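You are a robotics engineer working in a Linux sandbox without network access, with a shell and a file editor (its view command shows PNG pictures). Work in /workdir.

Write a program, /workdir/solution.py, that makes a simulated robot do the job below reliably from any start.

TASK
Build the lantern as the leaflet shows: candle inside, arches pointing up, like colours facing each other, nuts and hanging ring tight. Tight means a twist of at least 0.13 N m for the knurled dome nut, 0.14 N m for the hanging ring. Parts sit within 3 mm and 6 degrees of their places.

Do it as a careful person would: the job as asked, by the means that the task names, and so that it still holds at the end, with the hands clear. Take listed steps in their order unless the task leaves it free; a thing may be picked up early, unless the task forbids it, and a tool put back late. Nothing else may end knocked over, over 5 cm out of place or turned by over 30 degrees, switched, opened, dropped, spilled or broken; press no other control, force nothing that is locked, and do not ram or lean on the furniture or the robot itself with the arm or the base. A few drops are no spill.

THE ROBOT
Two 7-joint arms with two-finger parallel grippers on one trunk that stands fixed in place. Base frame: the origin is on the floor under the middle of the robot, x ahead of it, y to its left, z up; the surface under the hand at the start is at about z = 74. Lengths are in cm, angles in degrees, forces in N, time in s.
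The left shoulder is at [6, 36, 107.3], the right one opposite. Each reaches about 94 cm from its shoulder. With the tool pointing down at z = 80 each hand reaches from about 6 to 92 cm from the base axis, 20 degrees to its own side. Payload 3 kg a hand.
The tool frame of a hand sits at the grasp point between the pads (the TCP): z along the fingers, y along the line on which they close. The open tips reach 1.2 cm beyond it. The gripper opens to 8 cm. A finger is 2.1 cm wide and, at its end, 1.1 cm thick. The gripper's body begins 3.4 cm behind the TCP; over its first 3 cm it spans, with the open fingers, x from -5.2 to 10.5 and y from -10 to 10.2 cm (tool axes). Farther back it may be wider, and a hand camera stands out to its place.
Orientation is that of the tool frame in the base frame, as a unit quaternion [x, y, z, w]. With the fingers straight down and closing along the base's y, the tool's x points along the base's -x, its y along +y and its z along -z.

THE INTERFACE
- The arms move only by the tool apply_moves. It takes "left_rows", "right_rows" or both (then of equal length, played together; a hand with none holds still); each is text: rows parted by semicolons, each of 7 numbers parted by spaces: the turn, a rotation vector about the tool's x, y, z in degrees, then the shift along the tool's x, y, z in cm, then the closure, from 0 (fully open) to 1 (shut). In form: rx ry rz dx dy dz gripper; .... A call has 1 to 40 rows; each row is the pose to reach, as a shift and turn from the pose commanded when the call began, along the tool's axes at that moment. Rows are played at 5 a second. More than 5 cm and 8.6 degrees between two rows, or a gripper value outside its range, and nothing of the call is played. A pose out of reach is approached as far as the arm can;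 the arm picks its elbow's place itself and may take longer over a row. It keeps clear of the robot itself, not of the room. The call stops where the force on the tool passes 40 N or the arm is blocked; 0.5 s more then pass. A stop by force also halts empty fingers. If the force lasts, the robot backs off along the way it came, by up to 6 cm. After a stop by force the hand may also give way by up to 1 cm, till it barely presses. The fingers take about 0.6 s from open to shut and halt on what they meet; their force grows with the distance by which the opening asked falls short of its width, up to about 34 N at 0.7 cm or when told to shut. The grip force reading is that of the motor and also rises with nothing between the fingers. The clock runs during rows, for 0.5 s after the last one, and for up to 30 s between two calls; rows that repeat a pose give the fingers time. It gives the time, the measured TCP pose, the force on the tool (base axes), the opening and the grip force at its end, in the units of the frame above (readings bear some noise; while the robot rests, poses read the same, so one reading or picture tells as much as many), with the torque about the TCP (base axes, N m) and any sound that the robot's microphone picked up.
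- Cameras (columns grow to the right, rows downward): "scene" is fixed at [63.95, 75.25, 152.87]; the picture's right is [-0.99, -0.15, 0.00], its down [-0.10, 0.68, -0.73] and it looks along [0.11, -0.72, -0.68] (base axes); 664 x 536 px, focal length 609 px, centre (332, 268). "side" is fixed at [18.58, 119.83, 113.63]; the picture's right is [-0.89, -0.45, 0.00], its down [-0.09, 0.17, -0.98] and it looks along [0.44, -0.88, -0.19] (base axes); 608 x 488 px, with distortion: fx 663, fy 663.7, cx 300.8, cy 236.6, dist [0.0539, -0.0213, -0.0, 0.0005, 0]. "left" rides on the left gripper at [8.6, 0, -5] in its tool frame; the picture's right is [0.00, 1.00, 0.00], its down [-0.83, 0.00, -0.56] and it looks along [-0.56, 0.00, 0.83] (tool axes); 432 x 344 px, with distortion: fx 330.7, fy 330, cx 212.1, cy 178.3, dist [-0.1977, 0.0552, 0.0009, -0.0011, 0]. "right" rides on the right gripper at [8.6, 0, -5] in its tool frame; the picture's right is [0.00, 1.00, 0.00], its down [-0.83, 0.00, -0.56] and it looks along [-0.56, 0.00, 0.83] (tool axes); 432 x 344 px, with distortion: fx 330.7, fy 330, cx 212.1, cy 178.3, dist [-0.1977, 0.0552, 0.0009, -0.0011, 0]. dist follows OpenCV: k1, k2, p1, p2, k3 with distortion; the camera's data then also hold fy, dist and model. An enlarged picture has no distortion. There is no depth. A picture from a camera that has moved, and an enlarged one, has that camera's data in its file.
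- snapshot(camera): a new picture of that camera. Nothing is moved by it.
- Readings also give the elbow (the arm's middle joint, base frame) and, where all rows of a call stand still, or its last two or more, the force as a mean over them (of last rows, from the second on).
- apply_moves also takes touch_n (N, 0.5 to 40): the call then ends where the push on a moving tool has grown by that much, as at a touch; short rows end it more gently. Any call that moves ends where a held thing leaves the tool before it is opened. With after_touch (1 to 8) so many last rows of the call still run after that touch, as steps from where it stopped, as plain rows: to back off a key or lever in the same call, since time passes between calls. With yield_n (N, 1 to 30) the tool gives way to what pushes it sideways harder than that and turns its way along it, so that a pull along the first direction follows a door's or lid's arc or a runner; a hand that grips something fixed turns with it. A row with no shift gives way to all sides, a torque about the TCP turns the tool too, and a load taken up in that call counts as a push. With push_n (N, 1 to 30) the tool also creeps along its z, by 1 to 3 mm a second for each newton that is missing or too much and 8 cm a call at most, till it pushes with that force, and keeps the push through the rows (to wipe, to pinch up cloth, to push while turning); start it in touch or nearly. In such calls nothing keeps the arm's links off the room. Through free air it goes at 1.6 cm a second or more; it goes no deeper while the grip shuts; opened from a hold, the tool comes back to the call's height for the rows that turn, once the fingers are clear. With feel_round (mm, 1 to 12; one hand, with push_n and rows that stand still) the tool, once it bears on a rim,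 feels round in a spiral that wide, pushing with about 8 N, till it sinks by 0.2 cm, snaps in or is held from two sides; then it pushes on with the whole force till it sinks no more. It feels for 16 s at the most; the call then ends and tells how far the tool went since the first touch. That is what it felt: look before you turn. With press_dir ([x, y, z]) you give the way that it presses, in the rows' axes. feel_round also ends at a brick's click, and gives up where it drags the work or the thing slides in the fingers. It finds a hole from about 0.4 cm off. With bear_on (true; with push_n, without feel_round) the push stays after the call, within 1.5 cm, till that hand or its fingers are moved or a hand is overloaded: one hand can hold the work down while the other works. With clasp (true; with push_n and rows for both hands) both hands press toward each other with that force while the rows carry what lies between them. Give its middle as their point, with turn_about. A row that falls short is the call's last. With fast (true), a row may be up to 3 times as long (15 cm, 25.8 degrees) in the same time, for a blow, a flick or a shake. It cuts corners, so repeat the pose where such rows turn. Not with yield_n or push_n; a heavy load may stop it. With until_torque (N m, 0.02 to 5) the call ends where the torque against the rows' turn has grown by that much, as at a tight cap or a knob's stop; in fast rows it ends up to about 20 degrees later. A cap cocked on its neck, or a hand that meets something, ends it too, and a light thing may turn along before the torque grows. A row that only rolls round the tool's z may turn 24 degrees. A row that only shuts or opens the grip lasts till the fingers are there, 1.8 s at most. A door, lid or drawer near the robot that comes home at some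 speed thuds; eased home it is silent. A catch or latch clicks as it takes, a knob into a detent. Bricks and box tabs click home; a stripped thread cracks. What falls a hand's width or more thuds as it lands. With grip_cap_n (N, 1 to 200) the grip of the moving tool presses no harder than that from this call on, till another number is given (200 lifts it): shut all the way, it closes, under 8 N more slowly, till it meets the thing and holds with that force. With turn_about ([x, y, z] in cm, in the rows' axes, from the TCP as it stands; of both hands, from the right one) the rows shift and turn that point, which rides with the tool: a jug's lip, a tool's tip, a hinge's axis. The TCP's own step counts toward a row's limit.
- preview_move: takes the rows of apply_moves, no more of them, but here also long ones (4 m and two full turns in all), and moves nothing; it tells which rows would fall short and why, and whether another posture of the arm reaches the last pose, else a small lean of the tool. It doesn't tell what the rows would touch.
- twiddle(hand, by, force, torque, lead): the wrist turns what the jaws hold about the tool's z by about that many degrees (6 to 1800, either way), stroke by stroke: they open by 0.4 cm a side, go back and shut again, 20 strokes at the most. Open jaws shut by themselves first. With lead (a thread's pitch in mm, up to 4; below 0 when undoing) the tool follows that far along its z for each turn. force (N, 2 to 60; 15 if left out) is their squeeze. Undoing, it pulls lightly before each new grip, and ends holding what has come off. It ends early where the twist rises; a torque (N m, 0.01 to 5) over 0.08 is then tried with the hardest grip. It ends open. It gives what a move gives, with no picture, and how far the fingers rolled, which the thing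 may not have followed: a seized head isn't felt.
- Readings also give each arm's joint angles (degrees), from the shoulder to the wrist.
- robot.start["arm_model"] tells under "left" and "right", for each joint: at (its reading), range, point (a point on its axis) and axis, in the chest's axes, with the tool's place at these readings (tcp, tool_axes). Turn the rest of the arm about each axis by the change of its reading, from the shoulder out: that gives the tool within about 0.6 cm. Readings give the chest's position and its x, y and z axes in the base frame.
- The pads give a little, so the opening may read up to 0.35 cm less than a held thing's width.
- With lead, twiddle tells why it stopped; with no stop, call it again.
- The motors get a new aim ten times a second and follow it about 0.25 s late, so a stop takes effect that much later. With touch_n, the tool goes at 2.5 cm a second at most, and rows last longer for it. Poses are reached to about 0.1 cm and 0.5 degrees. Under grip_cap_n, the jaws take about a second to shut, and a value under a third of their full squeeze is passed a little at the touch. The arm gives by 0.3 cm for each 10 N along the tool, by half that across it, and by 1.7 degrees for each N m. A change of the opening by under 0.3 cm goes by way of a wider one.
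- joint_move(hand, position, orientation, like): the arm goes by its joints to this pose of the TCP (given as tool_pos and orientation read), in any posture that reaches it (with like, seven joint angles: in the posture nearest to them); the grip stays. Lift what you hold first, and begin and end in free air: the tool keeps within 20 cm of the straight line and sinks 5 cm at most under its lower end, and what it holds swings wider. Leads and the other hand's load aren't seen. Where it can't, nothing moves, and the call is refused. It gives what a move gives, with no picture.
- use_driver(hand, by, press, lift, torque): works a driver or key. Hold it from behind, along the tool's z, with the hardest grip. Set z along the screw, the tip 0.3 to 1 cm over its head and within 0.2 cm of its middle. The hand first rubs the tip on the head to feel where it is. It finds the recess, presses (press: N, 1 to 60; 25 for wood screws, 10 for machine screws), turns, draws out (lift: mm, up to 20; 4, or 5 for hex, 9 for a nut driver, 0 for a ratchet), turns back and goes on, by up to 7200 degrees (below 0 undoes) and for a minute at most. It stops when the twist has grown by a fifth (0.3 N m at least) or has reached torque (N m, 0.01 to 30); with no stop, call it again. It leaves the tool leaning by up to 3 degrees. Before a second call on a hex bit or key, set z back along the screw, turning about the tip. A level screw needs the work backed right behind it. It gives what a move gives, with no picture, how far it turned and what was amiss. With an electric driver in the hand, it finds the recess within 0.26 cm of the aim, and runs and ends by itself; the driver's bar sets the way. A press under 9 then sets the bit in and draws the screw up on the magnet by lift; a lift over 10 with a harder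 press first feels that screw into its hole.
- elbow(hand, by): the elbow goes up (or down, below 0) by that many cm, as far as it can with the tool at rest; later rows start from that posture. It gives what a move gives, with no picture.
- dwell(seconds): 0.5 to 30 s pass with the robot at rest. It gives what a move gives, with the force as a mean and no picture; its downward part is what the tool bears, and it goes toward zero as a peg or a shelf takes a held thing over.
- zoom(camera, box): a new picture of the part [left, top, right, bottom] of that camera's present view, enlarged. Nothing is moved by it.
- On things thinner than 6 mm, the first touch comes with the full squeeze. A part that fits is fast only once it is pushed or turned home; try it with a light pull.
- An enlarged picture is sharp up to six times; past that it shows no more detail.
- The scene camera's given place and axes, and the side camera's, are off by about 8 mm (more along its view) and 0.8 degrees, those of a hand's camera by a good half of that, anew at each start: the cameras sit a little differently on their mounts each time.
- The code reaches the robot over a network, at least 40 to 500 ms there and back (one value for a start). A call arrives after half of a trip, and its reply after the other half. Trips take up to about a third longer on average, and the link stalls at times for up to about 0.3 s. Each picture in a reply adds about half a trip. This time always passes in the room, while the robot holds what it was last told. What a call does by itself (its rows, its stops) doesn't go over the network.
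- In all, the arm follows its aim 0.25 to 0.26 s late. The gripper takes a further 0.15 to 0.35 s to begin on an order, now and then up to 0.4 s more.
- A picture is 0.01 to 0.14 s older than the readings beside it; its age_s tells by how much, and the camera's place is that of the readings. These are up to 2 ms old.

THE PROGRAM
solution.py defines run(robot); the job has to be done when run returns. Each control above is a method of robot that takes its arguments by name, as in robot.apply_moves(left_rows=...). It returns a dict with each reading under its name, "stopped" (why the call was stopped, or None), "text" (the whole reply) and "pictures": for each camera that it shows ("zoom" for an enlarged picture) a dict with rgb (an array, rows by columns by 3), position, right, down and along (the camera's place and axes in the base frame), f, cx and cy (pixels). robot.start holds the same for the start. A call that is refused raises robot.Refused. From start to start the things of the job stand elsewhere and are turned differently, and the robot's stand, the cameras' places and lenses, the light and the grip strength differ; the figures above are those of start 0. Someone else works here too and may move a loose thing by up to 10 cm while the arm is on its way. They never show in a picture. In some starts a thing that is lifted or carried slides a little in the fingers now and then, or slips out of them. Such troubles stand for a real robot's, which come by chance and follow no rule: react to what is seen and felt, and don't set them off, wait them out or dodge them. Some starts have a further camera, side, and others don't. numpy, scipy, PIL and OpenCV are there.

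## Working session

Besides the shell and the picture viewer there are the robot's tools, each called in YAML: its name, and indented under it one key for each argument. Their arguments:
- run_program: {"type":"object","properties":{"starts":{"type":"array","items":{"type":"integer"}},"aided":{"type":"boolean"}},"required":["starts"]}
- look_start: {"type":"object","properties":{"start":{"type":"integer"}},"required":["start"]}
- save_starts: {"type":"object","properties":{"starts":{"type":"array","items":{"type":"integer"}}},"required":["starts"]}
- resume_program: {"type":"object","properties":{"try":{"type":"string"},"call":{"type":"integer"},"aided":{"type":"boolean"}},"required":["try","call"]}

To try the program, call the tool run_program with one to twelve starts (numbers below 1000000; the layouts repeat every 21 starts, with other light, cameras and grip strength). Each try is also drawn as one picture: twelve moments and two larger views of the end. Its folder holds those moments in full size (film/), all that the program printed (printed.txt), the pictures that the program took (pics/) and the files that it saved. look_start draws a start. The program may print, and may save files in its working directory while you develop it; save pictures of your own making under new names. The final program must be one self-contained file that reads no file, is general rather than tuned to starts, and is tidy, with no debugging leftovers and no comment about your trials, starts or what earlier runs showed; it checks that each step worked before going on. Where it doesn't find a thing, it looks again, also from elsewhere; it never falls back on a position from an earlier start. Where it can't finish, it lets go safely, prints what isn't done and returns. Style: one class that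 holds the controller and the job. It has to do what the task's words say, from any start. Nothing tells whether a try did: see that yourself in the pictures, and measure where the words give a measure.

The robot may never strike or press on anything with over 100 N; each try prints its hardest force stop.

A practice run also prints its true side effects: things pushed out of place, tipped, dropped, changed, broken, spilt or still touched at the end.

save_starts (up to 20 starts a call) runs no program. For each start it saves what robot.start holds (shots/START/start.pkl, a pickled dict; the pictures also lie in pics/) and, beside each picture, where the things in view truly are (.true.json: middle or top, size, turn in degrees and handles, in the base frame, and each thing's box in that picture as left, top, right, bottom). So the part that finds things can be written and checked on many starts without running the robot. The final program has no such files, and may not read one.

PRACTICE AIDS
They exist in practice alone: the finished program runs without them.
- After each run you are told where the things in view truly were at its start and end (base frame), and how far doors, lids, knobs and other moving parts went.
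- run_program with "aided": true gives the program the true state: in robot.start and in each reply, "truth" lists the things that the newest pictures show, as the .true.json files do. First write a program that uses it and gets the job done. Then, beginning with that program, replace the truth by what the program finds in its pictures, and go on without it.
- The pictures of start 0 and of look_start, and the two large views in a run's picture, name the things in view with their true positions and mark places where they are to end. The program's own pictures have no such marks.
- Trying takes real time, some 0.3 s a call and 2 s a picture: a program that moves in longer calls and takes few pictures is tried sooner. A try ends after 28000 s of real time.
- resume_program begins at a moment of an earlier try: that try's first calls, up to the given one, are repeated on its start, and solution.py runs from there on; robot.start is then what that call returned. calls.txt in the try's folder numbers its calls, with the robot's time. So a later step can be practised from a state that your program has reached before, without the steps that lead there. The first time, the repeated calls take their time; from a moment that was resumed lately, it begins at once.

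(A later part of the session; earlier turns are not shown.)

```bash
cd /workdir && ls src && wc -l src/*.py && cat src/g_*.py
```

```text
a_space.py
b_shapes.py
c_sight.py
d_find.py
e_room.py
f_motion.py
g_look.py
h_handle.py
i_job.py
    98 src/a_space.py
   227 src/b_shapes.py
   188 src/c_sight.py
   110 src/d_find.py
   265 src/e_room.py
   172 src/f_motion.py
   303 src/g_look.py
   429 src/h_handle.py
   336 src/i_job.py
  2128 total
    # ------------------------------------------------------------ looking

    def things(self, apart_from=None):
        return [thing for thing in (self.base, *self.holder.values(), *self.loose)
                if thing is not apart_from]

    def blocks(self, apart_from=None):
        """All that stands in the room, but for one thing or one part of a thing."""
        rows = np.vstack([self.leaflet] + [blocks_of(thing) for thing in self.things(apart_from)])
        if apart_from is None or apart_from in self.things() + self.lost:
            return rows
        return rows[norm(rows[:, :2] - apart_from.pose[:2], axis=1) > 1]

    def picture(self, point, size):
        """A view from where the hand stands, enlarged to `size` cm round a point."""
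        for _ in range(3):
            before = self.measured()
            x, y, z = to_own(point[:3], before) @ DOWN - CAMERA
            depth = SIGHT[0] * x + SIGHT[2] * z
            ray = np.array([y, SIGHT[0] * z - SIGHT[2] * x]) / depth
            half = np.clip(165 * size / depth, 36, 216) * np.array([1, 344 / 432])
            middle = [214, 175] + 330 * ray * (1 - 0.17 * min(1, ray @ ray))
            middle = np.clip(middle, half, [432, 344] - half)
            box = [int(round(value)) for value in (*(middle - half), *(middle + half))]
            self.now.update(self.robot.zoom(camera=self.hand, box=box))
            if norm(self.measured()[:3] - before[:3]) < 0.06:
                break
        shot = self.now["pictures"]["zoom"]
        axes = np.array([shot["right"], shot["down"], shot["along"]], float).T
        return SimpleNamespace(
            rgb=np.asarray(shot["rgb"], np.float32), eye=np.array(shot["position"], float),
            axes=Rotation.from_matrix(axes).as_matrix(), up=np.array([0, 0, 1]), f=shot["f"],
            centre=np.array([shot["cx"], shot["cy"]]), mount=self.mount[self.hand],
            tool=self.measured(), fields={}, whole=False, others=[])

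    def in_hand(self, view, origin=np.zeros(6)):
        """A view in the axes of a pose that rides with the hand."""
        return SimpleNamespace(**dict(vars(view), eye=to_own(self.eye[self.hand], origin), whole=True,
                                      axes=attitude(origin).T @ DOWN @ CAMERA_AXES, up=np.zeros(3)))

    def look(self, point, size, yaw, distance=0, thing=None):
        """A view of a point from above all things, with the hand's yaw as near to `yaw` as can be.
        If it is meant for a thing, it is one in which that is hidden as little as can be."""
        hand, blocks = self.hand, self.blocks(thing)
        middle, options = easy_yaw(hand, point), []
        for turn, out in sorted(product(range(-180, 180, 15), range(0, 50, 6)),
                                key=lambda option: abs(option[0]) + 0.7 * option[1]):
            pose = make_pose(point, TABLE + 20, middle + wrap(yaw + turn - middle),
                             out * along(azimuth(hand, point)))
            ray, offset = (attitude(pose) @ DOWN @ way for way in (SIGHT, CAMERA))
            if ray[2] > -0.65:
                continue
            length = max(distance, (self.safe_height(pose) + offset[2] - point[2]) / -ray[2])
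            pose[:3] = point[:3] - length * ray - offset
            if reachable(hand, pose) and clearance(hand, pose, 8, self.leaflet) > 1.5:
                sight = point[:3] - np.arange(2, length, 0.5)[:, None] * ray
                options.append(((distances(sight, blocks) < 1.2).sum() if thing else 0, pose))
                if options[-1][0] == 0:
                    break
        if not options:
            raise RuntimeError("there is no place to look from")
        self.travel(min(options, key=lambda option: option[0])[1], None if self.held else 8, roughly=True)
        view = self.picture(point, size)
        view.whole, view.others = bool(thing), self.things(thing) if thing else []
        return view

    def overview(self, x, y):
        """A view of the table from straight above."""
        pose = make_pose((0, 0), 0, -180 * SIDE[self.hand], (34, 0))
        pose[:3] = [x, y * SIDE[self.hand], TABLE + 50] - attitude(pose) @ DOWN @ CAMERA
        self.travel(pose, jaw=8)
        return self.picture(np.array([x, y * SIDE[self.hand], TABLE]), 999)

    def calibrate(self, overview):
        """Finds out how the hand's camera sits, from views of the base and of its own fingers.
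        If these do not agree, the mount stays unknown."""
        hand, views = self.hand, [overview]
        self.leaflet = leaflet_blocks(views)
        found = find(views, self.base, 3, self.leaflet)
        if not found:
            return
        poses = [max((search(views, self.base, pose, 0.6, 4) for pose in found),
                     key=lambda result: result[1] - abs(result[0][1]) / 100)[0]]
        for turn, aside, distance in ((-160, 5, 26), (-80, -5, 31), (0, 5, 31), (80, -5, 26)):
            yaw = azimuth(hand, poses[0]) + SIDE[hand] * turn
            point = np.append(poses[0][:2] + aside * along(yaw + 90), TABLE + 5)
            views.append(self.look(point, 999, yaw, distance))
            poses.append(search(views[-1:], self.base, poses[0], 2.4, 6)[0])
        corners = np.array([[*rod, z] for rod in RODS for z in (PLATE, 6)])

        def misfit(values):
            pose = make_pose(values, TABLE, values[2])
            return np.concatenate([5 * values[3:]] + [
                (project(view, to_room(corners, pose), np.append(values[3:], 0))
                 - project(view, to_room(corners, own))).ravel() for view, own in zip(views, poses)])

        values = least_squares(misfit, np.r_[poses[0][[0, 1, 3]], np.zeros(6)]).x
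        self.eye[hand] = np.mean([to_own(view.eye, view.tool) for view in views], 0)
        results = []
        for shift in sorted(product((0, 0.3, -0.3), (0, 0.3, -0.3), (0, 0.5, -0.5, 1, -1)),
                            key=lambda shift: norm(np.multiply(shift, (2, 2, 1))))[:21]:
            self.mount[hand][:6] = values[3:] + np.r_[shift, np.degrees([shift[1], -shift[0], 0]) / 30]
            results.append(fit(views, self.base, make_pose(values, TABLE, values[2]), [1, 1, 0, 5, 0, 0],
                               0.35, [(self.in_hand(view), PAD_EDGES) for view in views])[1:])
            if results[-1][0] > 0.88:
                break
        seen, mount = max(results, key=lambda result: result[0])
        self.mount[hand][:] = mount * (seen > 0.73)

    def found(self, thing, pose):
        if thing.parts:
            pose[3] = thing.pose[3] + wrap(pose[3] - thing.pose[3], KINDS[thing.kind].period)
        thing.pose = pose
        self.lost.remove(thing)
        if thing.seat is not None and on_seat(thing, pose, compose(self.base.pose, thing.seat)):
            thing.pose = thing.seat
            self.base.parts.append(thing)
        elif thing not in self.things():
            self.loose.append(thing)

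    def survey(self, views):
        """Finds the things as they stand at first."""
        self.leaflet = leaflet_blocks(views)
        for kind in dict.fromkeys(thing.kind for thing in self.lost):
            wanted = [thing for thing in self.lost if thing.kind == kind]
            for thing, pose in zip(wanted, find(views, wanted[0], len(wanted), self.blocks())):
                self.found(thing, pose)

    def possible(self, thing, pose):
        """Whether a thing at a pose would be neither sunk into another nor one with its like."""
        others = self.things(thing)
        plates = np.vstack([blocks_of(other)[:1] for other in others if other not in self.loose])
        plates -= [0, 0, 0, 0.4, 0.4, 0, 0.6]
        alike = [middle_of(part, compose(whole.pose, part.pose)) for whole in others
                 for part in whole.parts if part.kind == thing.kind]
        alike += [middle_of(other, other.pose) for other in others if other.kind == thing.kind]
        return (distances(to_room(hull(thing.kind), pose), plates).min() > 0
                and all(norm((middle_of(thing, pose) - other) * [1, 1, 0.4]) > 1.2 for other in alike))

    def recognise(self, views, thing, point):
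        """How a lost thing stands, lies or leans near a point, and the score of that pose."""
        blocks, small = self.blocks(thing), max(extent(thing), height_of(thing) / 2) < 3
        plates = blocks[blocks[:, 3:5].min(1) > 3]
        homes = [thing.home, None if thing.seat is None else compose(self.base.pose, thing.seat)]
        results = [weigh(views, thing, home, 0.3) for home in homes if home is not None]

        def credit(pose, score):
            """The pattern on the plates, or what has misled before, may look like a fallen thing."""
            aloft = floor_under(to_room(hull(thing.kind), pose)) > TABLE + 0.5
            again = norm(middle_of(thing, pose) - middle_of(thing, thing.pose)) < 1.5
            return pose, score - 0.06 * fallen(pose) * sum((aloft, again))

        for propped in (False, True)[:1 + (thing.kind in ("pillar", "panel", "candle", "ring"))]:
            step, radius = (1.0, 11) if propped and not small else (0.25 if small else 0.5, 20)
            span = np.arange(-radius, radius + step, step)
            places = grid(point[0] + span, point[1] + span, TABLE)
            places = places[(places[:, 0] > 53) & occupied(views, places, (0.3, 1, 2.5, 4, 5.5))]
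            places = places[gaps(places, self.leaflet).min(1, initial=0) > -1]
            if propped:
                groups = [np.vstack([places + [0, 0, z] for z in (0, 1.4, 2.8)])]
                if thing.kind == "pillar":
                    results += [weigh(views, thing, pose, 0.4) for pose in steep_pillars(views, thing, point, blocks)]
            else:
                places[:, 2] = np.where(gaps(places, plates) > 0, TABLE, plates[:, 6]).max(1)
                places = places[distances(places + [0, 0, 0.6], blocks) > 0.5]
                groups = [places[places[:, 2] == TABLE], places[places[:, 2] > TABLE]]
            for group in groups:
                results += [weigh(views, thing, pose, 2 * step) for pose in likely_poses(
                    views, thing, group, postures(thing, propped), step, 40 if propped else 8)]
            pose, score = max((credit(*result) for result in results if self.possible(thing, result[0])),
                              key=lambda result: result[1], default=(None, 0))
            if score > SURE + 0.09:
                break
        return pose, score

    def hunt(self, thing):
        """Looks for a lost thing: round the place where it last was, then farther off."""
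        results = []
        for shift in ((0, 0), (0, 22), (0, -22), (16, 0), (-12, 0)):
            point = np.append(np.clip(middle_of(thing, thing.pose)[:2] + shift, (61, -45), (84, 45)), TABLE + 2)
            if not self.held and point[1] * SIDE[self.hand] < -5:
                self.use(OTHER[self.hand])
            views = [self.look(point, 999, easy_yaw(self.hand, point) + turn, 36) for turn in (110, 0, -110)]
            for view in views:
                view.whole, view.others = True, self.things(thing)
            results.append(self.recognise(views, thing, point))
            if results[-1][1] > SURE:
                break
        pose, score = max(results, key=lambda result: result[1])
        if score < 0.44:
            raise RuntimeError("the %s is not to be found" % thing.kind)
        self.found(thing, pose)

    def locate(self, thing, yaw):
        """Measures from close by how a thing stands or lies."""
        pose, height = thing.pose, height_of(thing)
        point, floor = middle_of(thing, pose), floor_under(to_room(hull(thing.kind), pose))
        size = 7 + (max(2 * extent(thing), height) if fallen(pose) or height > 6 else 2 * extent(thing))
        yaws = yaw + np.copysign(80, easy_yaw(self.hand, point) - yaw), yaw
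        views = [self.look(point, size, yaw, thing=thing) for yaw in yaws]
        results = [refine(views, thing, pose, 0.5)] if fallen(pose) or thing.kind in FLAT else []
        if thing.kind not in FLAT:
            turn = 90 if thing.kind == "ring" else 10 * bool(KINDS[thing.kind].period)
            results.append(search(views, thing, make_pose(point, floor, pose[3]), 1.5, turn))
        if thing.kind != "roof":
            span, tipped = np.arange(-2, 2.1, 0.25), np.array(list(filter(fallen, postures(thing))))
            results += [refine(views, thing, guess, 0.3) for guess in likely_poses(
                views, thing, grid(point[0] + span, point[1] + span, floor), tipped, 0.25, 4)]
        pose, seen = max(results, key=lambda result: result[1] - 0.04 * fallen(result[0]))
        if seen < 0.5:
            self.lose(thing)
        thing.pose = pose if fallen(pose) or pose[2] > TABLE + 0.5 else at_height(pose, TABLE)

    def check_holder(self, kind):
        """Looks at a rack and at the parts that are left in it. Gives them as they stand."""
        holder, point = self.holder[kind], self.holder[kind].pose[:3] + [0, 0, 7]
        yaws = [90, 0]
        if kind == "panel":
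            middle = easy_yaw(self.hand, point)
            yaws = [middle + wrap(holder.pose[3] + 90 - middle, 180)]
        views = [self.look(point, 30, yaw, 32) for yaw in yaws]
        pose, seen = search(views, holder, holder.pose, 2.4, 8)
        if seen < 0.4:
            self.lose(holder)
        holder.pose, things, tints = at_height(pose, TABLE), [], []
        for part in holder.parts:
            expected = compose(holder.pose, part.pose)
            pose, seen = search(views, part, expected, 0.5, 3)
            things.append(thing_of(kind, at_height(pose, expected[2]), red=part.red))
            if seen < 0.55:
                things[-1].pose = things[-1].home = expected
                self.lost.append(things[-1])
            pane = to_room(grid(np.linspace(-1, 1, 7), [0], 7.0), things[-1].pose)
            red, green, _ = sample(views[0].rgb, project(views[0], pane)[None])[0].mean(0)
            tints.append(np.log(red / green))
        for part, thing, tint in zip(list(holder.parts), things, tints):
            if kind == "panel" and part.red is None:
                part.red = thing.red = tint > np.median(tints)
            if thing in self.lost:
                holder.parts.remove(part)
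        if self.lost:
            raise RuntimeError("a %s is not in its rack" % kind)
        return things

    def measure_lantern(self):
        """Measures the lantern's place from two sides, and that of its pillars. Gives the views."""
        base, middle = self.base, easy_yaw(self.hand, self.base.pose)
        yaw = np.clip(self.aim[self.hand][3], middle - 120, middle + 120)
        point = base.pose[:3] + [0, 0, 7 + 5 * bool(self.fitted("roof"))]
        views = [self.look(point, 27, turned, 27) for turned in (yaw, yaw + np.copysign(90, middle - yaw))]
        pose, seen = search(views, base, base.pose, 2.4, 44 if self.fitted("ring") else 15)
        if seen < 0.5:
            self.lose(base)
        base.pose, self.surveyor = at_height(pose, TABLE), self.hand
        for pillar in [] if self.fitted("roof") else self.fitted("pillar"):
            self.shows(views, pillar)
        return views

    def shows(self, views, part):
        """Measures a part of the lantern anew. Tells whether it is there, within its play."""
        expected = compose(self.base.pose, part.pose)
        turn = 90 if part.kind == "ring" else 8 * bool(KINDS[part.kind].period)
        pose, seen = search(views, part, expected, 0.3, turn)
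        if seen < 0.5 or not on_seat(part, pose, expected):
            return False
        if part.kind != "panel":
            part.pose = relative(self.base.pose, at_height(pose, expected[2]))
        return True

    def inspect_held(self, doubt=1):
        """Measures how the held thing sits in the fingers: it may have slid down or swung."""
        thing = self.held
        origin = thing.pose * [1, 1, 1, 0, 1, 1]
        view = self.in_hand(self.picture(middle_of(thing, self.foot()), 1.5 * extent(thing) + height_of(thing) + 2), origin)
        swing = {"nut": 0, "cup": 0}.get(thing.kind, 0.5) * doubt
        spread = [0.07 * doubt, 0.02, 0.5, 2 * (thing.kind == "roof"), swing, swing / 4]
        pose, seen, _ = max((fit([view], thing, make_pose((0, 0), -slid, thing.pose[3]), spread, 0.15 + 0.05 * doubt)
                             for slid in (0, 0.4, 0.8)), key=lambda result: result[1] + 0.05 * result[0][2])
        if seen > 0.45:
            thing.pose = compose(origin, pose)


    def show_held(self):
        """Has the other hand's camera measure the held thing from the side, which tells best how far
        along the fingers' width it was gripped."""
        hand, thing, side = self.hand, self.held, SIDE[self.hand]
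        self.travel(make_pose((62, 10 * side), TABLE + 32))
        foot = self.foot()
        point, pose = middle_of(thing, foot), make_pose((0, 0), 0, 90 * side, (0, 40 * side))
        pose[:3] = point - attitude(pose) @ DOWN @ (CAMERA + 30 * SIGHT)
        self.hand, self.held = OTHER[hand], None
        try:
            self.travel(pose, jaw=8)
            view = self.picture(point, 18)
            self.park()
        finally:
            self.hand, self.held = hand, thing
        view.whole = True
        shifts = [np.array([x, 0, z, 0, 0, 0]) for x in np.arange(-2.4, 2.5, 0.3) for z in (0, -0.5)]
        pose, seen, _ = max((fit([view], thing, foot + shift, [0.5, 0.01, 0.5, 0, 3, 0]) for shift in shifts),
                            key=lambda result: result[1])
        if seen > 0.55 and norm(pose[:2] - foot[:2]) > 0.15:
            thing.pose = relative(self.measured(), pose)
```

```bash
cd /workdir && cat src/a_*.py src/b_*.py src/c_*.py
```

```text
"""Builds the lantern with two arms, guided by their hand cameras and by touch.

Lengths are in cm, angles in degrees. A pose is [x, y, z, yaw, lean x, lean y]: a turn about
the vertical and then a lean that swings the lower end towards (lean x, lean y). A hand's pose
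is that of its grasp point, a thing's pose that of the middle of its foot.
"""
from functools import lru_cache
from itertools import chain, islice, product
from types import SimpleNamespace

import cv2
import numpy as np
from numpy.linalg import inv, norm
from scipy.ndimage import gaussian_filter1d
from scipy.optimize import least_squares
from scipy.spatial.transform import Rotation

TABLE = 74.0
SIDE = {"left": 1, "right": -1}
OTHER = {"left": "right", "right": "left"}
DOWN = np.diag([-1.0, 1.0, -1.0])  # the tool's axes at yaw 0 without lean


# ---------------------------------------------------------------- poses

def along(yaw):
    return np.array([np.cos(np.radians(yaw)), np.sin(np.radians(yaw))])


def heading(vector):
    return float(np.degrees(np.arctan2(vector[1], vector[0])))


def wrap(angle, period=360):
    return (angle + period / 2) % period - period / 2


def make_pose(xy, z, yaw=0.0, lean=(0.0, 0.0)):
    return np.array([xy[0], xy[1], z, yaw, lean[0], lean[1]], float)


def at_height(pose, z):
    return make_pose(pose, z, pose[3], pose[4:])


def attitude(pose):
    c, s = along(pose[3])
    tilt = cv2.Rodrigues(np.radians([pose[5], -pose[4], 0.0]))[0]
    return tilt @ [[c, -s, 0], [s, c, 0], [0, 0, 1]]


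def frame(pose):
    matrix = np.eye(4)
    matrix[:3, :3], matrix[:3, 3] = attitude(pose), pose[:3]
    return matrix


def pose_of(matrix, yaw_near):
    down = -matrix[:3, 2]
    lean = np.degrees(np.arccos(np.clip(-down[2], -1, 1))) * along(heading(down))
    yaw = heading(attitude(make_pose((0, 0), 0, 0, lean)).T @ matrix[:3, 0])
    return make_pose(matrix[:2, 3], matrix[2, 3], yaw_near + wrap(yaw - yaw_near), lean)


def compose(outer, inner):
    """The pose that `inner`, given relative to `outer`, has in the room."""
    return pose_of(frame(outer) @ frame(inner), outer[3] + inner[3])


def relative(outer, pose):
    return pose_of(inv(frame(outer)) @ frame(pose), pose[3] - outer[3])


def invert(pose):
    return relative(pose, np.zeros(6))


def to_room(points, pose):
    return pose[:3] + points @ attitude(pose).T


def to_own(points, pose):
    return (points - pose[:3]) @ attitude(pose)


def backed(pose, distance):
    """The pose moved up along its own axis."""
    return np.r_[to_room(np.array([0, 0, distance]), pose), pose[3:]]


def fallen(pose):
    return norm(pose[4:]) > 2


def lying(pose):
    return norm(pose[4:]) > 25


# ---------------------------------------------------------------- the things
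# A thing has a kind, a pose and parts: things that sit on it, with poses relative to it.
# Its solids are rows of [x, y, half length, half width, rounding, bottom, top].
# Its outline is an array of [point, tangent] pairs on the edges that show from a given eye.

PLATE, PILLAR, ROD_TIP, STUD_TIP = 1.6, 10.5, 13.3, 17.1  # heights in the lantern
RODS = [np.array(xy) for xy in ((4.2, 4.2), (-4.2, 4.2), (-4.2, -4.2), (4.2, -4.2))]
PEGS = (-7.8, -2.6, 2.6, 7.8)
SLOTS = (-7.2, -2.4, 2.4, 7.2)


def kind_of(solids, period=0, core=None, width=None, grip=None, squeeze=200, rests=(0,)):
    """period: the turn after which it looks the same, 0 if round. core: radius and height of a
    disc that it covers. width, grip, squeeze: across the fingers, their height on it, their force.
    rests: the leans at which it can rest on the table."""
    return SimpleNamespace(solids=np.array(solids, float), period=period, core=core,
                           width=width, grip=grip, squeeze=squeeze, rests=rests)


KINDS = {
    "base": kind_of([[0, 0, 5.76, 5.76, 0, 0, PLATE]]
                    + [[*rod, 0, 0, 0.22, 0, ROD_TIP] for rod in RODS], 90, (4.0, PLATE)),
    "roof": kind_of([[0, 0, 5.57, 5.57, 0, 0, 0.3], [0, 0, 0, 0, 2.9, 0, 2.6],
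                     [0, 0, 0, 0, 1.2, 0, 5.0]], 90, (4.0, 0.3), 2.4, 3.9),
    "pillar board": kind_of([[0, 0, 11.0, 3.05, 0, 0, 1.4]]
                            + [[x, 0, 0, 0, 0.25, 0, 3.5] for x in PEGS], 180, (2.0, 1.4)),
    "panel rack": kind_of([[0, 0, 4.35, 9.55, 0, 0, 0.8], [0, 0, 4.35, 8.3, 0, 0, 3.0]],
                          180, (3.0, 0.8)),
    "cup": kind_of([[0, 0, 0, 0, 2.1, 0, 2.05]], 0, (1.2, 2.0), 4.2, 2.65, 14, (0, 83, 180)),
    "candle": kind_of([[0, 0, 0, 0, 1.35, 0, 5.0]], 0, (0.8, 5.0), 2.7, 5.0, 16, (0, 90)),
    "ring": kind_of([[0, 0, 0.7, 0, 1.08, 0, 4.6]], 180, (0.2, 1.2), 0.56, 3.5, 200, (0, 104)),
    "nut": kind_of([[0, 0, 0, 0, 0.9, 0, 2.0]], 0, (0.3, 1.2), 1.8, 1.45, 200, (0, 88)),
    "pillar": kind_of([[0, 0, 0.9, 0.9, 0, 0, PILLAR]], 90, None, 1.8, 9.0, 200, (0, 90)),
    "panel": kind_of([[0, 0, 3.65, 0.15, 0, 0, 10.4]], 180, None, 0.3, 9.0, 200, (90,)),
    "rod": kind_of([[0, 0, 0, 0, 0.22, 0, ROD_TIP]], 0, None, 0.43, 11.3),
}


def thing_of(kind, pose=np.zeros(6), parts=(), red=None):
    """home, seat: where it was taken from, and where in the lantern it is meant to go.
    jaw: the opening that frees it. fast: False while it is loose on its thread."""
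    return SimpleNamespace(identity=object(), kind=kind, pose=pose, parts=list(parts), red=red,
                           home=None, seat=None, jaw=None, fast=True)


def solids(thing):
    rows = [KINDS[thing.kind].solids]
    for part in thing.parts:
        own = solids(part) + [*part.pose[:2], 0, 0, 0, part.pose[2], part.pose[2]]
        rows.append(own[:, [0, 1, 3, 2, 4, 5, 6]] if abs(wrap(part.pose[3], 180)) > 45 else own)
    return np.vstack(rows)


def extent(thing):
    first = KINDS[thing.kind].solids[0]
    return norm(first[2:4]) + first[4]


def height_of(thing):
    return solids(thing)[:, 6].max()


def middle_of(thing, pose):
    return backed(pose, height_of(thing) / 2)[:3]


def on_seat(thing, pose, seat):
    """Whether a measured pose is that of a seat. The pillars hide where a panel ends."""
    error = relative(seat, pose)
    return norm(error[:3] * [0.3 if thing.kind == "panel" else 1, 1, 1]) < 0.3 and norm(error[4:]) < 4


def line(start, end, count):
    way = np.subtract(end, start)
    edges = np.empty((count, 2, 3))
    edges[:, 0] = start + way * (np.arange(count)[:, None] + 0.5) / count
    edges[:, 1] = way / norm(way)
    return edges


def arc(centre, radius, count, middle=0.0, half=180.0):
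    c, s = along(middle + half * ((2 * np.arange(count) + 1) / count - 1))
    return np.stack([centre + radius * np.c_[c, s, 0 * c], np.c_[-s, c, 0 * c]], 1)


def flanks(xy, radius, low, high, eye, count):
    """The two sides of an upright cylinder, unless it is seen from nearly straight above."""
    offset = eye[:2] - xy
    if norm(offset) < radius + 0.1 * (eye[2] - high):
        return np.zeros((0, 2, 3))
    half = np.degrees(np.arccos(min(1.0, radius / norm(offset))))
    feet = [xy + radius * along(heading(offset) + side * half) for side in (1, -1)]
    return np.vstack([line([*foot, low], [*foot, high], count) for foot in feet])


def rim(radius, z, eye, count, facing):
    """The end of a cylinder: all of it if it faces the eye, else its near side."""
    return arc([0, 0, z], radius, *((count,) if facing else (count // 2, heading(eye), 60)))


def dome(centre, radius, eye, count):
    """The outline of the upper part of a ball."""
    way = (eye - centre) / norm(eye - centre)
    side = np.append(along(heading(way) - 90), 0)
    c, s = along(np.linspace(20, 160, count))[:, :, None]
    up = np.cross(side, way)
    return np.stack([centre + radius * (c * side + s * up), c * up - s * side], 1)


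def oblong(half_x, half_y, z, count, corner):
    x, y = half_x - corner, half_y - corner
    return np.vstack([line([s * half_x, -y, z], [s * half_x, y, z], count) for s in (1, -1)]
                     + [line([-x, s * half_y, z], [x, s * half_y, z], count) for s in (1, -1)])


def placed(edges, pose):
    edges = edges @ attitude(pose).T
    edges[:, 0] += pose[:3]
    return edges


def fourfold(edges):
    return np.vstack([placed(edges, make_pose((0, 0), 0, 90 * k)) for k in range(4)])


PILLAR_TOP = fourfold(np.vstack(
    [line([0.9, 0.3 * s, PILLAR], [0.9, 0.8 * s, PILLAR], 4) for s in (1, -1)]
    + [line([0.55, 0.215 * s, PILLAR], [0.85, 0.215 * s, PILLAR], 2) for s in (1, -1)]
    + [line([0.495, -0.15, PILLAR], [0.495, 0.15, PILLAR], 2)]))
PILLAR_SIDES = fourfold(np.vstack(
    [line([0.9, y, 0.3], [0.9, y, PILLAR - 0.3], 12) for y in (0.9, 0.215, -0.215)]
    + [line([0.9, 0.3 * s, 0], [0.9, 0.8 * s, 0], 7) for s in (1, -1)]))
PANEL_TOP = np.vstack([line([-3.5, 0.15 * s, 10.4], [3.5, 0.15 * s, 10.4], 14) for s in (1, -1)]
                      + [line([3.65 * s, -0.08, 10.4], [3.65 * s, 0.08, 10.4], 4) for s in (1, -1)])
PANEL_ENDS = np.vstack([line([x, y, 0.5], [x, y, 10.1], 20)
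                        for x, y in product((3.65, -3.65), (0.15, -0.15))]
                       + [line([x, -0.08, 0.05], [x, 0.08, 0.05], 6) for x in (3.6, -3.6)])


ARCH = [(0, 9.05), (1.7, 7.0), (2.0, 6.0), (2.0, 1.5), (0, 1.5)]
PANEL_FACE = np.vstack([line([s * x0, 0.16, z0], [s * x1, 0.16, z1], count) for s in (1, -1)
                        for (x0, z0), (x1, z1), count in zip(ARCH, ARCH[1:], (10, 2, 6, 6))]
                       + [line([-3.5, 0.15, 0], [3.5, 0.15, 0], 14)])


def own_edges(kind, eye, whole):
    """The edges of a kind; without `whole` just those that show where it stands among others."""
    middle, below = np.zeros(2), eye[2] < 0
    if kind == "base":
        return ([oblong(5.76, 5.76, PLATE, 24, 1.0), arc([0, 0, 2.0], 2.25, 16)]
                + [flanks(rod, 0.216, 4.0, 12.0, eye, 9) for rod in RODS]
                + [flanks(rod, 0.216, 12.5, 13.1, eye, 3) for rod in RODS])
    if kind == "roof":
        return [oblong(5.57, 5.57, 0.3, 24, 0.8), fourfold(arc([*RODS[0], 0.3], 0.305, 10 * whole))]
    if kind == "pillar board":
        return [oblong(11.0, 3.05, 1.4, 45, 0.2)]
    if kind == "panel rack":
        return [oblong(4.35, 9.55, 0.8, 24, 0.2)]
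    if kind == "cup":
        return [rim(2.085, 2.06, eye, 48, eye[2] > 2), rim(1.82, 0.05, eye, 40 * whole, below)]
    if kind == "candle":
        return [rim(1.34, 4.98, eye, 32, eye[2] > 5), rim(1.34, 0.03, eye, 32 * whole, below),
                flanks(middle, 1.34, 0.4 if whole else 2.4, 4.7, eye, 12 if whole else 8),
                flanks(middle, 0.07, 5.1, 5.6, eye, 5 * whole)]
    if kind == "pillar":
        return [PILLAR_TOP, PILLAR_SIDES][:1 + whole]
    if kind == "panel":
        face_on = whole and abs(eye[1]) > 0.3 * norm(eye - [0, 0, 5])
        return [PANEL_TOP, PANEL_ENDS, PANEL_FACE * [1, np.sign(eye[1]), 1]][:1 + whole + face_on]
    if kind == "nut":
        return [dome(np.array([0, 0, 1.02]), 0.87, eye, 16), rim(0.87, 1.08, eye, 24, False),
                flanks(middle, 0.87, 0.15, 1.0, eye, 6), rim(0.8, 0.03, eye, 24 * whole, below)]
    c, s = along(np.linspace(-40, 220, 22))  # the ring: both outlines of its hoop, and its foot
    points, tangents = np.c_[1.49 * c, 0 * c, 2.81 + 1.49 * s], np.c_[-s, 0 * c, c]
    normals = np.cross(tangents, points - eye)
    normals *= 0.28 / norm(normals, axis=1, keepdims=True)
    return [np.stack([points + side * normals, tangents], 1) for side in (1, -1)] + [
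        rim(1.08, 0.05, eye, 28, below)]


@lru_cache
def hull(kind):
    """Points all over the surface of a kind."""
    eyes = [np.append(99 * along(yaw), 2) for yaw in range(0, 360, 45)]
    points = np.vstack([edges for eye in eyes for edges in own_edges(kind, eye, True)])[:, 0]
    return points[np.unique(np.rint(points / 0.4), axis=0, return_index=True)[1]]


def resting(thing, lean, turn, roll=0):
    """The pose of a thing that touches the ground at a lean, from the spot under its middle."""
    pose = make_pose((0, 0), 0, turn + 90 + roll, lean * along(turn))
    if lean:
        pose[:3] = -np.append(middle_of(thing, pose)[:2], to_room(hull(thing.kind), pose)[:, 2].min())
    return pose


def postures(thing, propped=False):
    """The ways in which a thing may rest on the table, or lean on other things."""
    shape, poses = KINDS[thing.kind], []
    for lean in range(0, 91 if thing.kind == "pillar" else 181, 15) if propped else shape.rests:
        if lean % 180:
            turns = np.linspace(0, 360, int(4 + (22 if propped else 44) * along(lean)[1]), endpoint=False)
            rolls = range(0, (propped and shape.period) or 1, 15 if thing.kind == "panel" else 45)
        else:
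            turns, rolls = np.arange(0, shape.period or 1, min(15, 40 / extent(thing))), [0]
        poses += [resting(thing, lean, turn, roll) for turn, roll in product(turns, rolls)]
    return np.array(poses)


def unhidden(points, eye, rows):
    """Which points none of the box-shaped solids hides from the eye."""
    rows = rows[rows[:, 4] == 0]
    low = np.c_[rows[:, :2] - rows[:, 2:4], rows[:, 5]] + 0.06
    high = np.c_[rows[:, :2] + rows[:, 2:4], rows[:, 6]] - 0.06
    shares = (np.stack([low, high])[:, None] - points[:, None]) / (eye - points + 1e-9)[:, None]
    enter, leave = shares.min(0).max(2), shares.max(0).min(2)
    return ~((enter < leave) & (leave > 0)).any(1)


def outline(thing, eye, whole=False):
    edges = own_edges(thing.kind, eye, whole)
    edges += [placed(np.vstack(own_edges(part.kind, eye, False)), part.pose)
              for part in thing.parts if part.kind in ("pillar", "panel", "roof")]
    edges = np.vstack(edges)
    return edges[unhidden(edges[:, 0], eye, solids(thing))]


# ---------------------------------------------------------------- finding things in pictures
# A view holds a picture and its camera. A mount is the error of a hand camera's given place:
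# a shift and a turn in its own axes, and a change of height.

def camera_of(view, mount=None):
    mount = view.mount if mount is None else mount
    eye = view.eye + view.axes @ mount[:3] + view.up * mount[6]
    return eye, view.axes @ cv2.Rodrigues(np.radians(mount[3:6]))[0]


def project(view, points, mount=None):
    eye, axes = camera_of(view, mount)
    local = (points - eye) @ axes
    return local[..., :2] / np.maximum(local[..., 2:], 1.0) * view.f + view.centre


def in_picture(view, pixels):
    return ((pixels > 3) & (pixels < np.array(view.rgb.shape[1::-1]) - 4)).all(-1)


def sample(image, pixels):
    pixels = pixels.astype(np.float32)
    return cv2.remap(image, pixels[..., 0], pixels[..., 1], cv2.INTER_LINEAR,
                     borderMode=cv2.BORDER_REPLICATE)


def pixels_per_cm(view, point):
    return view.f / norm(point[:3] - view.eye)


def seen_outline(view, thing, pose):
    """The edges of a thing at a pose that neither it nor the view's other things hide."""
    eye = camera_of(view)[0]
    edges = outline(thing, to_own(eye, pose), view.whole)
    for other in view.others:
        points = to_own(to_room(edges[:, 0], pose), other.pose)
        edges = edges[unhidden(points, to_own(eye, other.pose), solids(other))]
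    return edges


def grid(xs, ys, z):
    return np.stack(np.meshgrid(xs, ys, [z], indexing="ij"), -1).reshape(-1, 3)


def edge_field(view, blur):
    """Per pixel the gradient's direction, doubled and at most 1 long, and a 1 for being there."""
    if blur not in view.fields:
        smooth = cv2.GaussianBlur(view.rgb, (0, 0), blur)
        gradient = cv2.Sobel(smooth, -1, 1, 0) + 1j * cv2.Sobel(smooth, -1, 0, 1)
        field = (gradient ** 2).sum(2) / ((abs(gradient) ** 2).sum(2) + (110 / (blur + 1)) ** 2)
        view.fields[blur] = np.dstack([field.real, field.imag, np.ones(field.shape)]).astype("f4")
    return view.fields[blur]


def scan(views, thing, places, poses, step, stride=1):
    """How well the pictures' edges suit a thing in each of the poses from each of the places."""
    middle = places.mean(0)
    total, count = np.zeros((2, len(poses), len(places)), "f4")
    for view in views:
        field = edge_field(view, max(0.5, round(1.2 * step * pixels_per_cm(view, middle)) / 2))
        eye, axes = camera_of(view)
        shifts = ((places - middle) @ axes).astype("f4").T[:, :, None]
        for k, pose in enumerate(poses + np.r_[middle, 0, 0, 0]):
            edges = outline(thing, to_own(eye, pose), view.whole)[::stride]
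            points, tangents = placed(edges, pose).transpose(1, 0, 2)
            way = np.diff(project(view, np.stack([points, points + 0.01 * tangents])), axis=0)[0] @ [1, 1j]
            across = -way / (way.conj() + 1e-12)
            x, y, z = shifts + ((points - eye) @ axes).astype("f4").T[:, None]
            scale, (cx, cy) = float(view.f) / np.maximum(z, 1), view.centre.astype("f4")
            values = cv2.remap(field, x * scale + cx, y * scale + cy, cv2.INTER_LINEAR)
            total[k] += values[..., 0] @ across.real + values[..., 1] @ across.imag
            count[k] += values[..., 2].sum(1)
    return total / np.maximum(count, 0.7 * len(points) * max(1, len(views) - 1))


def upright(yaws):
    return np.array([make_pose((0, 0), 0, yaw) for yaw in yaws])


def trace(view, edges, reach, mount=None):
    """Looks across each edge for the picture's own: where it is, its normal, whether found."""
    pixels = project(view, edges[:, 0], mount)
    way = project(view, edges[:, 0] + 0.01 * edges[:, 1], mount) - pixels
    way /= norm(way, axis=1, keepdims=True) + 1e-12
    normal = way[:, ::-1] * [-1, 1]
    steps = np.arange(-reach - 2, reach + 2.01, 0.5)
    across = pixels[:, None] + steps[:, None] * normal[:, None]
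    profile = np.mean([sample(view.rgb, across + k * way[:, None]) for k in range(-2, 3)], 0)
    slope = norm(gaussian_filter1d(profile, 1.4, axis=1, order=1), axis=2)
    peaks = (slope >= np.roll(slope, 1, 1)) & (slope >= np.roll(slope, -1, 1)) & (abs(steps) <= reach)
    weight = slope * peaks * np.exp(-0.5 * (steps / reach) ** 2)
    best = np.clip(weight.argmax(1), 1, len(steps) - 2)
    before, top, after = (slope[np.arange(len(best)), best + k] for k in (-1, 0, 1))
    shift = steps[best] + 0.25 * (before - after) / np.minimum(before - 2 * top + after, -1e-6)
    found = (weight.max(1) > 1.2) & in_picture(view, pixels)
    return pixels + shift[:, None] * normal, normal, found


def fit(views, thing, guess, spread, reach=0.25, landmarks=()):
    """Moves the outline onto the pictures' edges. `spread` is how far each value of the pose may
    be off. With landmarks, pairs of a view and known edges, the camera's mount is fitted too.
    Gives the pose, the share of the outline that was found, and the mount."""
    spread = np.r_[spread, np.array([0.3, 0.3, 1.0, 0.4, 0.4, 0.4, 0.15]) * bool(landmarks)]
    free = spread > 0
    prior = np.r_[guess, views[0].mount]
    state = prior.copy()
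    pose, mount = state[:6], state[6:] if landmarks else None

    def misfit(values):
        state[free] = prior[free] + values * spread[free]
        return np.concatenate([
            ((project(view, to_room(edges[:, 0], place), mount) - pixels) * normal).sum(1)[found]
            for (view, edges, place), (pixels, normal, found) in zip(outlines, traces)])

    def softened(values):
        errors = misfit(values) / softness
        return np.r_[softness * np.sign(errors) * np.sqrt(np.log1p(errors ** 2)), 2 * values]

    values = np.zeros(free.sum())
    for share in (1.0, 0.7, 0.45, 0.3, 0.2, 0.1):
        outlines = [(view, seen_outline(view, thing, pose), pose) for view in views]
        outlines = [entry for entry in outlines if len(entry[1])]
        if not outlines:
            return pose, 0.0, mount
        outlines += [(view, edges, np.zeros(6)) for view, edges in landmarks]
        scale = max(pixels_per_cm(view, middle_of(thing, pose)) for view in views)
        pixels = max(2.0, round(share * reach * scale), round(8 * share) * bool(landmarks))
        traces = [trace(view, placed(edges, place), pixels, mount) for view, edges, place in outlines]
        softness = max(pixels / 6, 0.35)
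        values = least_squares(softened, values, ftol=1e-4, max_nfev=20).x
        errors = misfit(values)
    shown = sum(in_picture(view, project(view, to_room(edges[:, 0], place))).sum()
                for view, edges, place in outlines)
    least = 0.4 * sum(len(outline(thing, to_own(view.eye, pose), view.whole)) for view in views)
    return pose, (abs(errors) < max(1.0, 0.03 * scale)).sum() / max(shown, least), mount


def search(views, thing, pose, radius, turn):
    """Looks for a thing round a pose. Gives the pose found and the share of its outline seen."""
    spread = [1, 1, 0.3 * (len(views) == 2), 10 * bool(turn), 0, 0]
    unmoved = fit(views, thing, pose, spread, 0.2)[:2]
    for step in (0.3, 0.08):
        steps = np.arange(-radius, radius + step, step)
        places = pose[:3] + grid(steps, steps, 0)
        pitch = min(turn, 45 * step / extent(thing))
        yaws = pose[3] + (np.arange(-turn, turn + pitch, pitch) if turn else np.zeros(1))
        scores = scan(views, thing, places, upright(yaws), step)
        yaw, place = np.unravel_index(scores.argmax(), scores.shape)
        pose = make_pose(places[place], pose[2], yaws[yaw])
        radius, turn = 0.4, min(turn, 1.5 * pitch)
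    return max(unmoved, fit(views, thing, pose, spread, 0.2)[:2], key=lambda result: result[1])


def refine(views, thing, guess, reach):
    """As `fit`, for a thing that may have fallen over."""
    turn = 10 * bool(KINDS[thing.kind].period)
    if fallen(guess):
        guess, seen, _ = fit(views, thing, guess, [1, 1, 0.5, turn, 10, 10], reach)
        if fallen(guess):
            return guess, seen
    return fit(views, thing, make_pose(guess, guess[2], guess[3]), [1, 1, 0.2, turn, 0, 0], reach)[:2]


def weigh(views, thing, guess, reach):
    """As `refine`, with a score that clutter earns less easily: edges must run the right way."""
    pose, seen = refine(views, thing, guess, reach)
    return pose, (seen + scan(views, thing, pose[None, :3], pose[None] * [0, 0, 0, 1, 1, 1], 0.06).item()) / 2


def likely_poses(views, thing, places, poses, step, count):
    """Poses, unlike each other, in which a thing at one of the places would suit the pictures."""
    patches = np.unique((places - places.min(0, initial=999)) // 22, axis=0, return_inverse=True)[1].ravel()
    options, ends, chosen = [], [], []
    for patch in set(patches):
        part = places[patches == patch]
        scores = scan(views, thing, part, poses, step, 1 + 3 * (len(poses) > 200))
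        options += zip(scores.max(1), poses + np.c_[part[scores.argmax(1)], 0 * poses[:, 3:]])
    marks = np.array([[0, 0, 0], [0, 0, height_of(thing)], [extent(thing), 0, 0]])
    for _, pose in sorted(options, key=lambda option: -option[0]):
        own = to_room(marks[:2 + bool(KINDS[thing.kind].period)], pose)
        if all(norm(own - other) > 5 * step for other in ends):
            ends.append(own)
            chosen.append(pose)
        if len(chosen) == count:
            break
    return chosen
```

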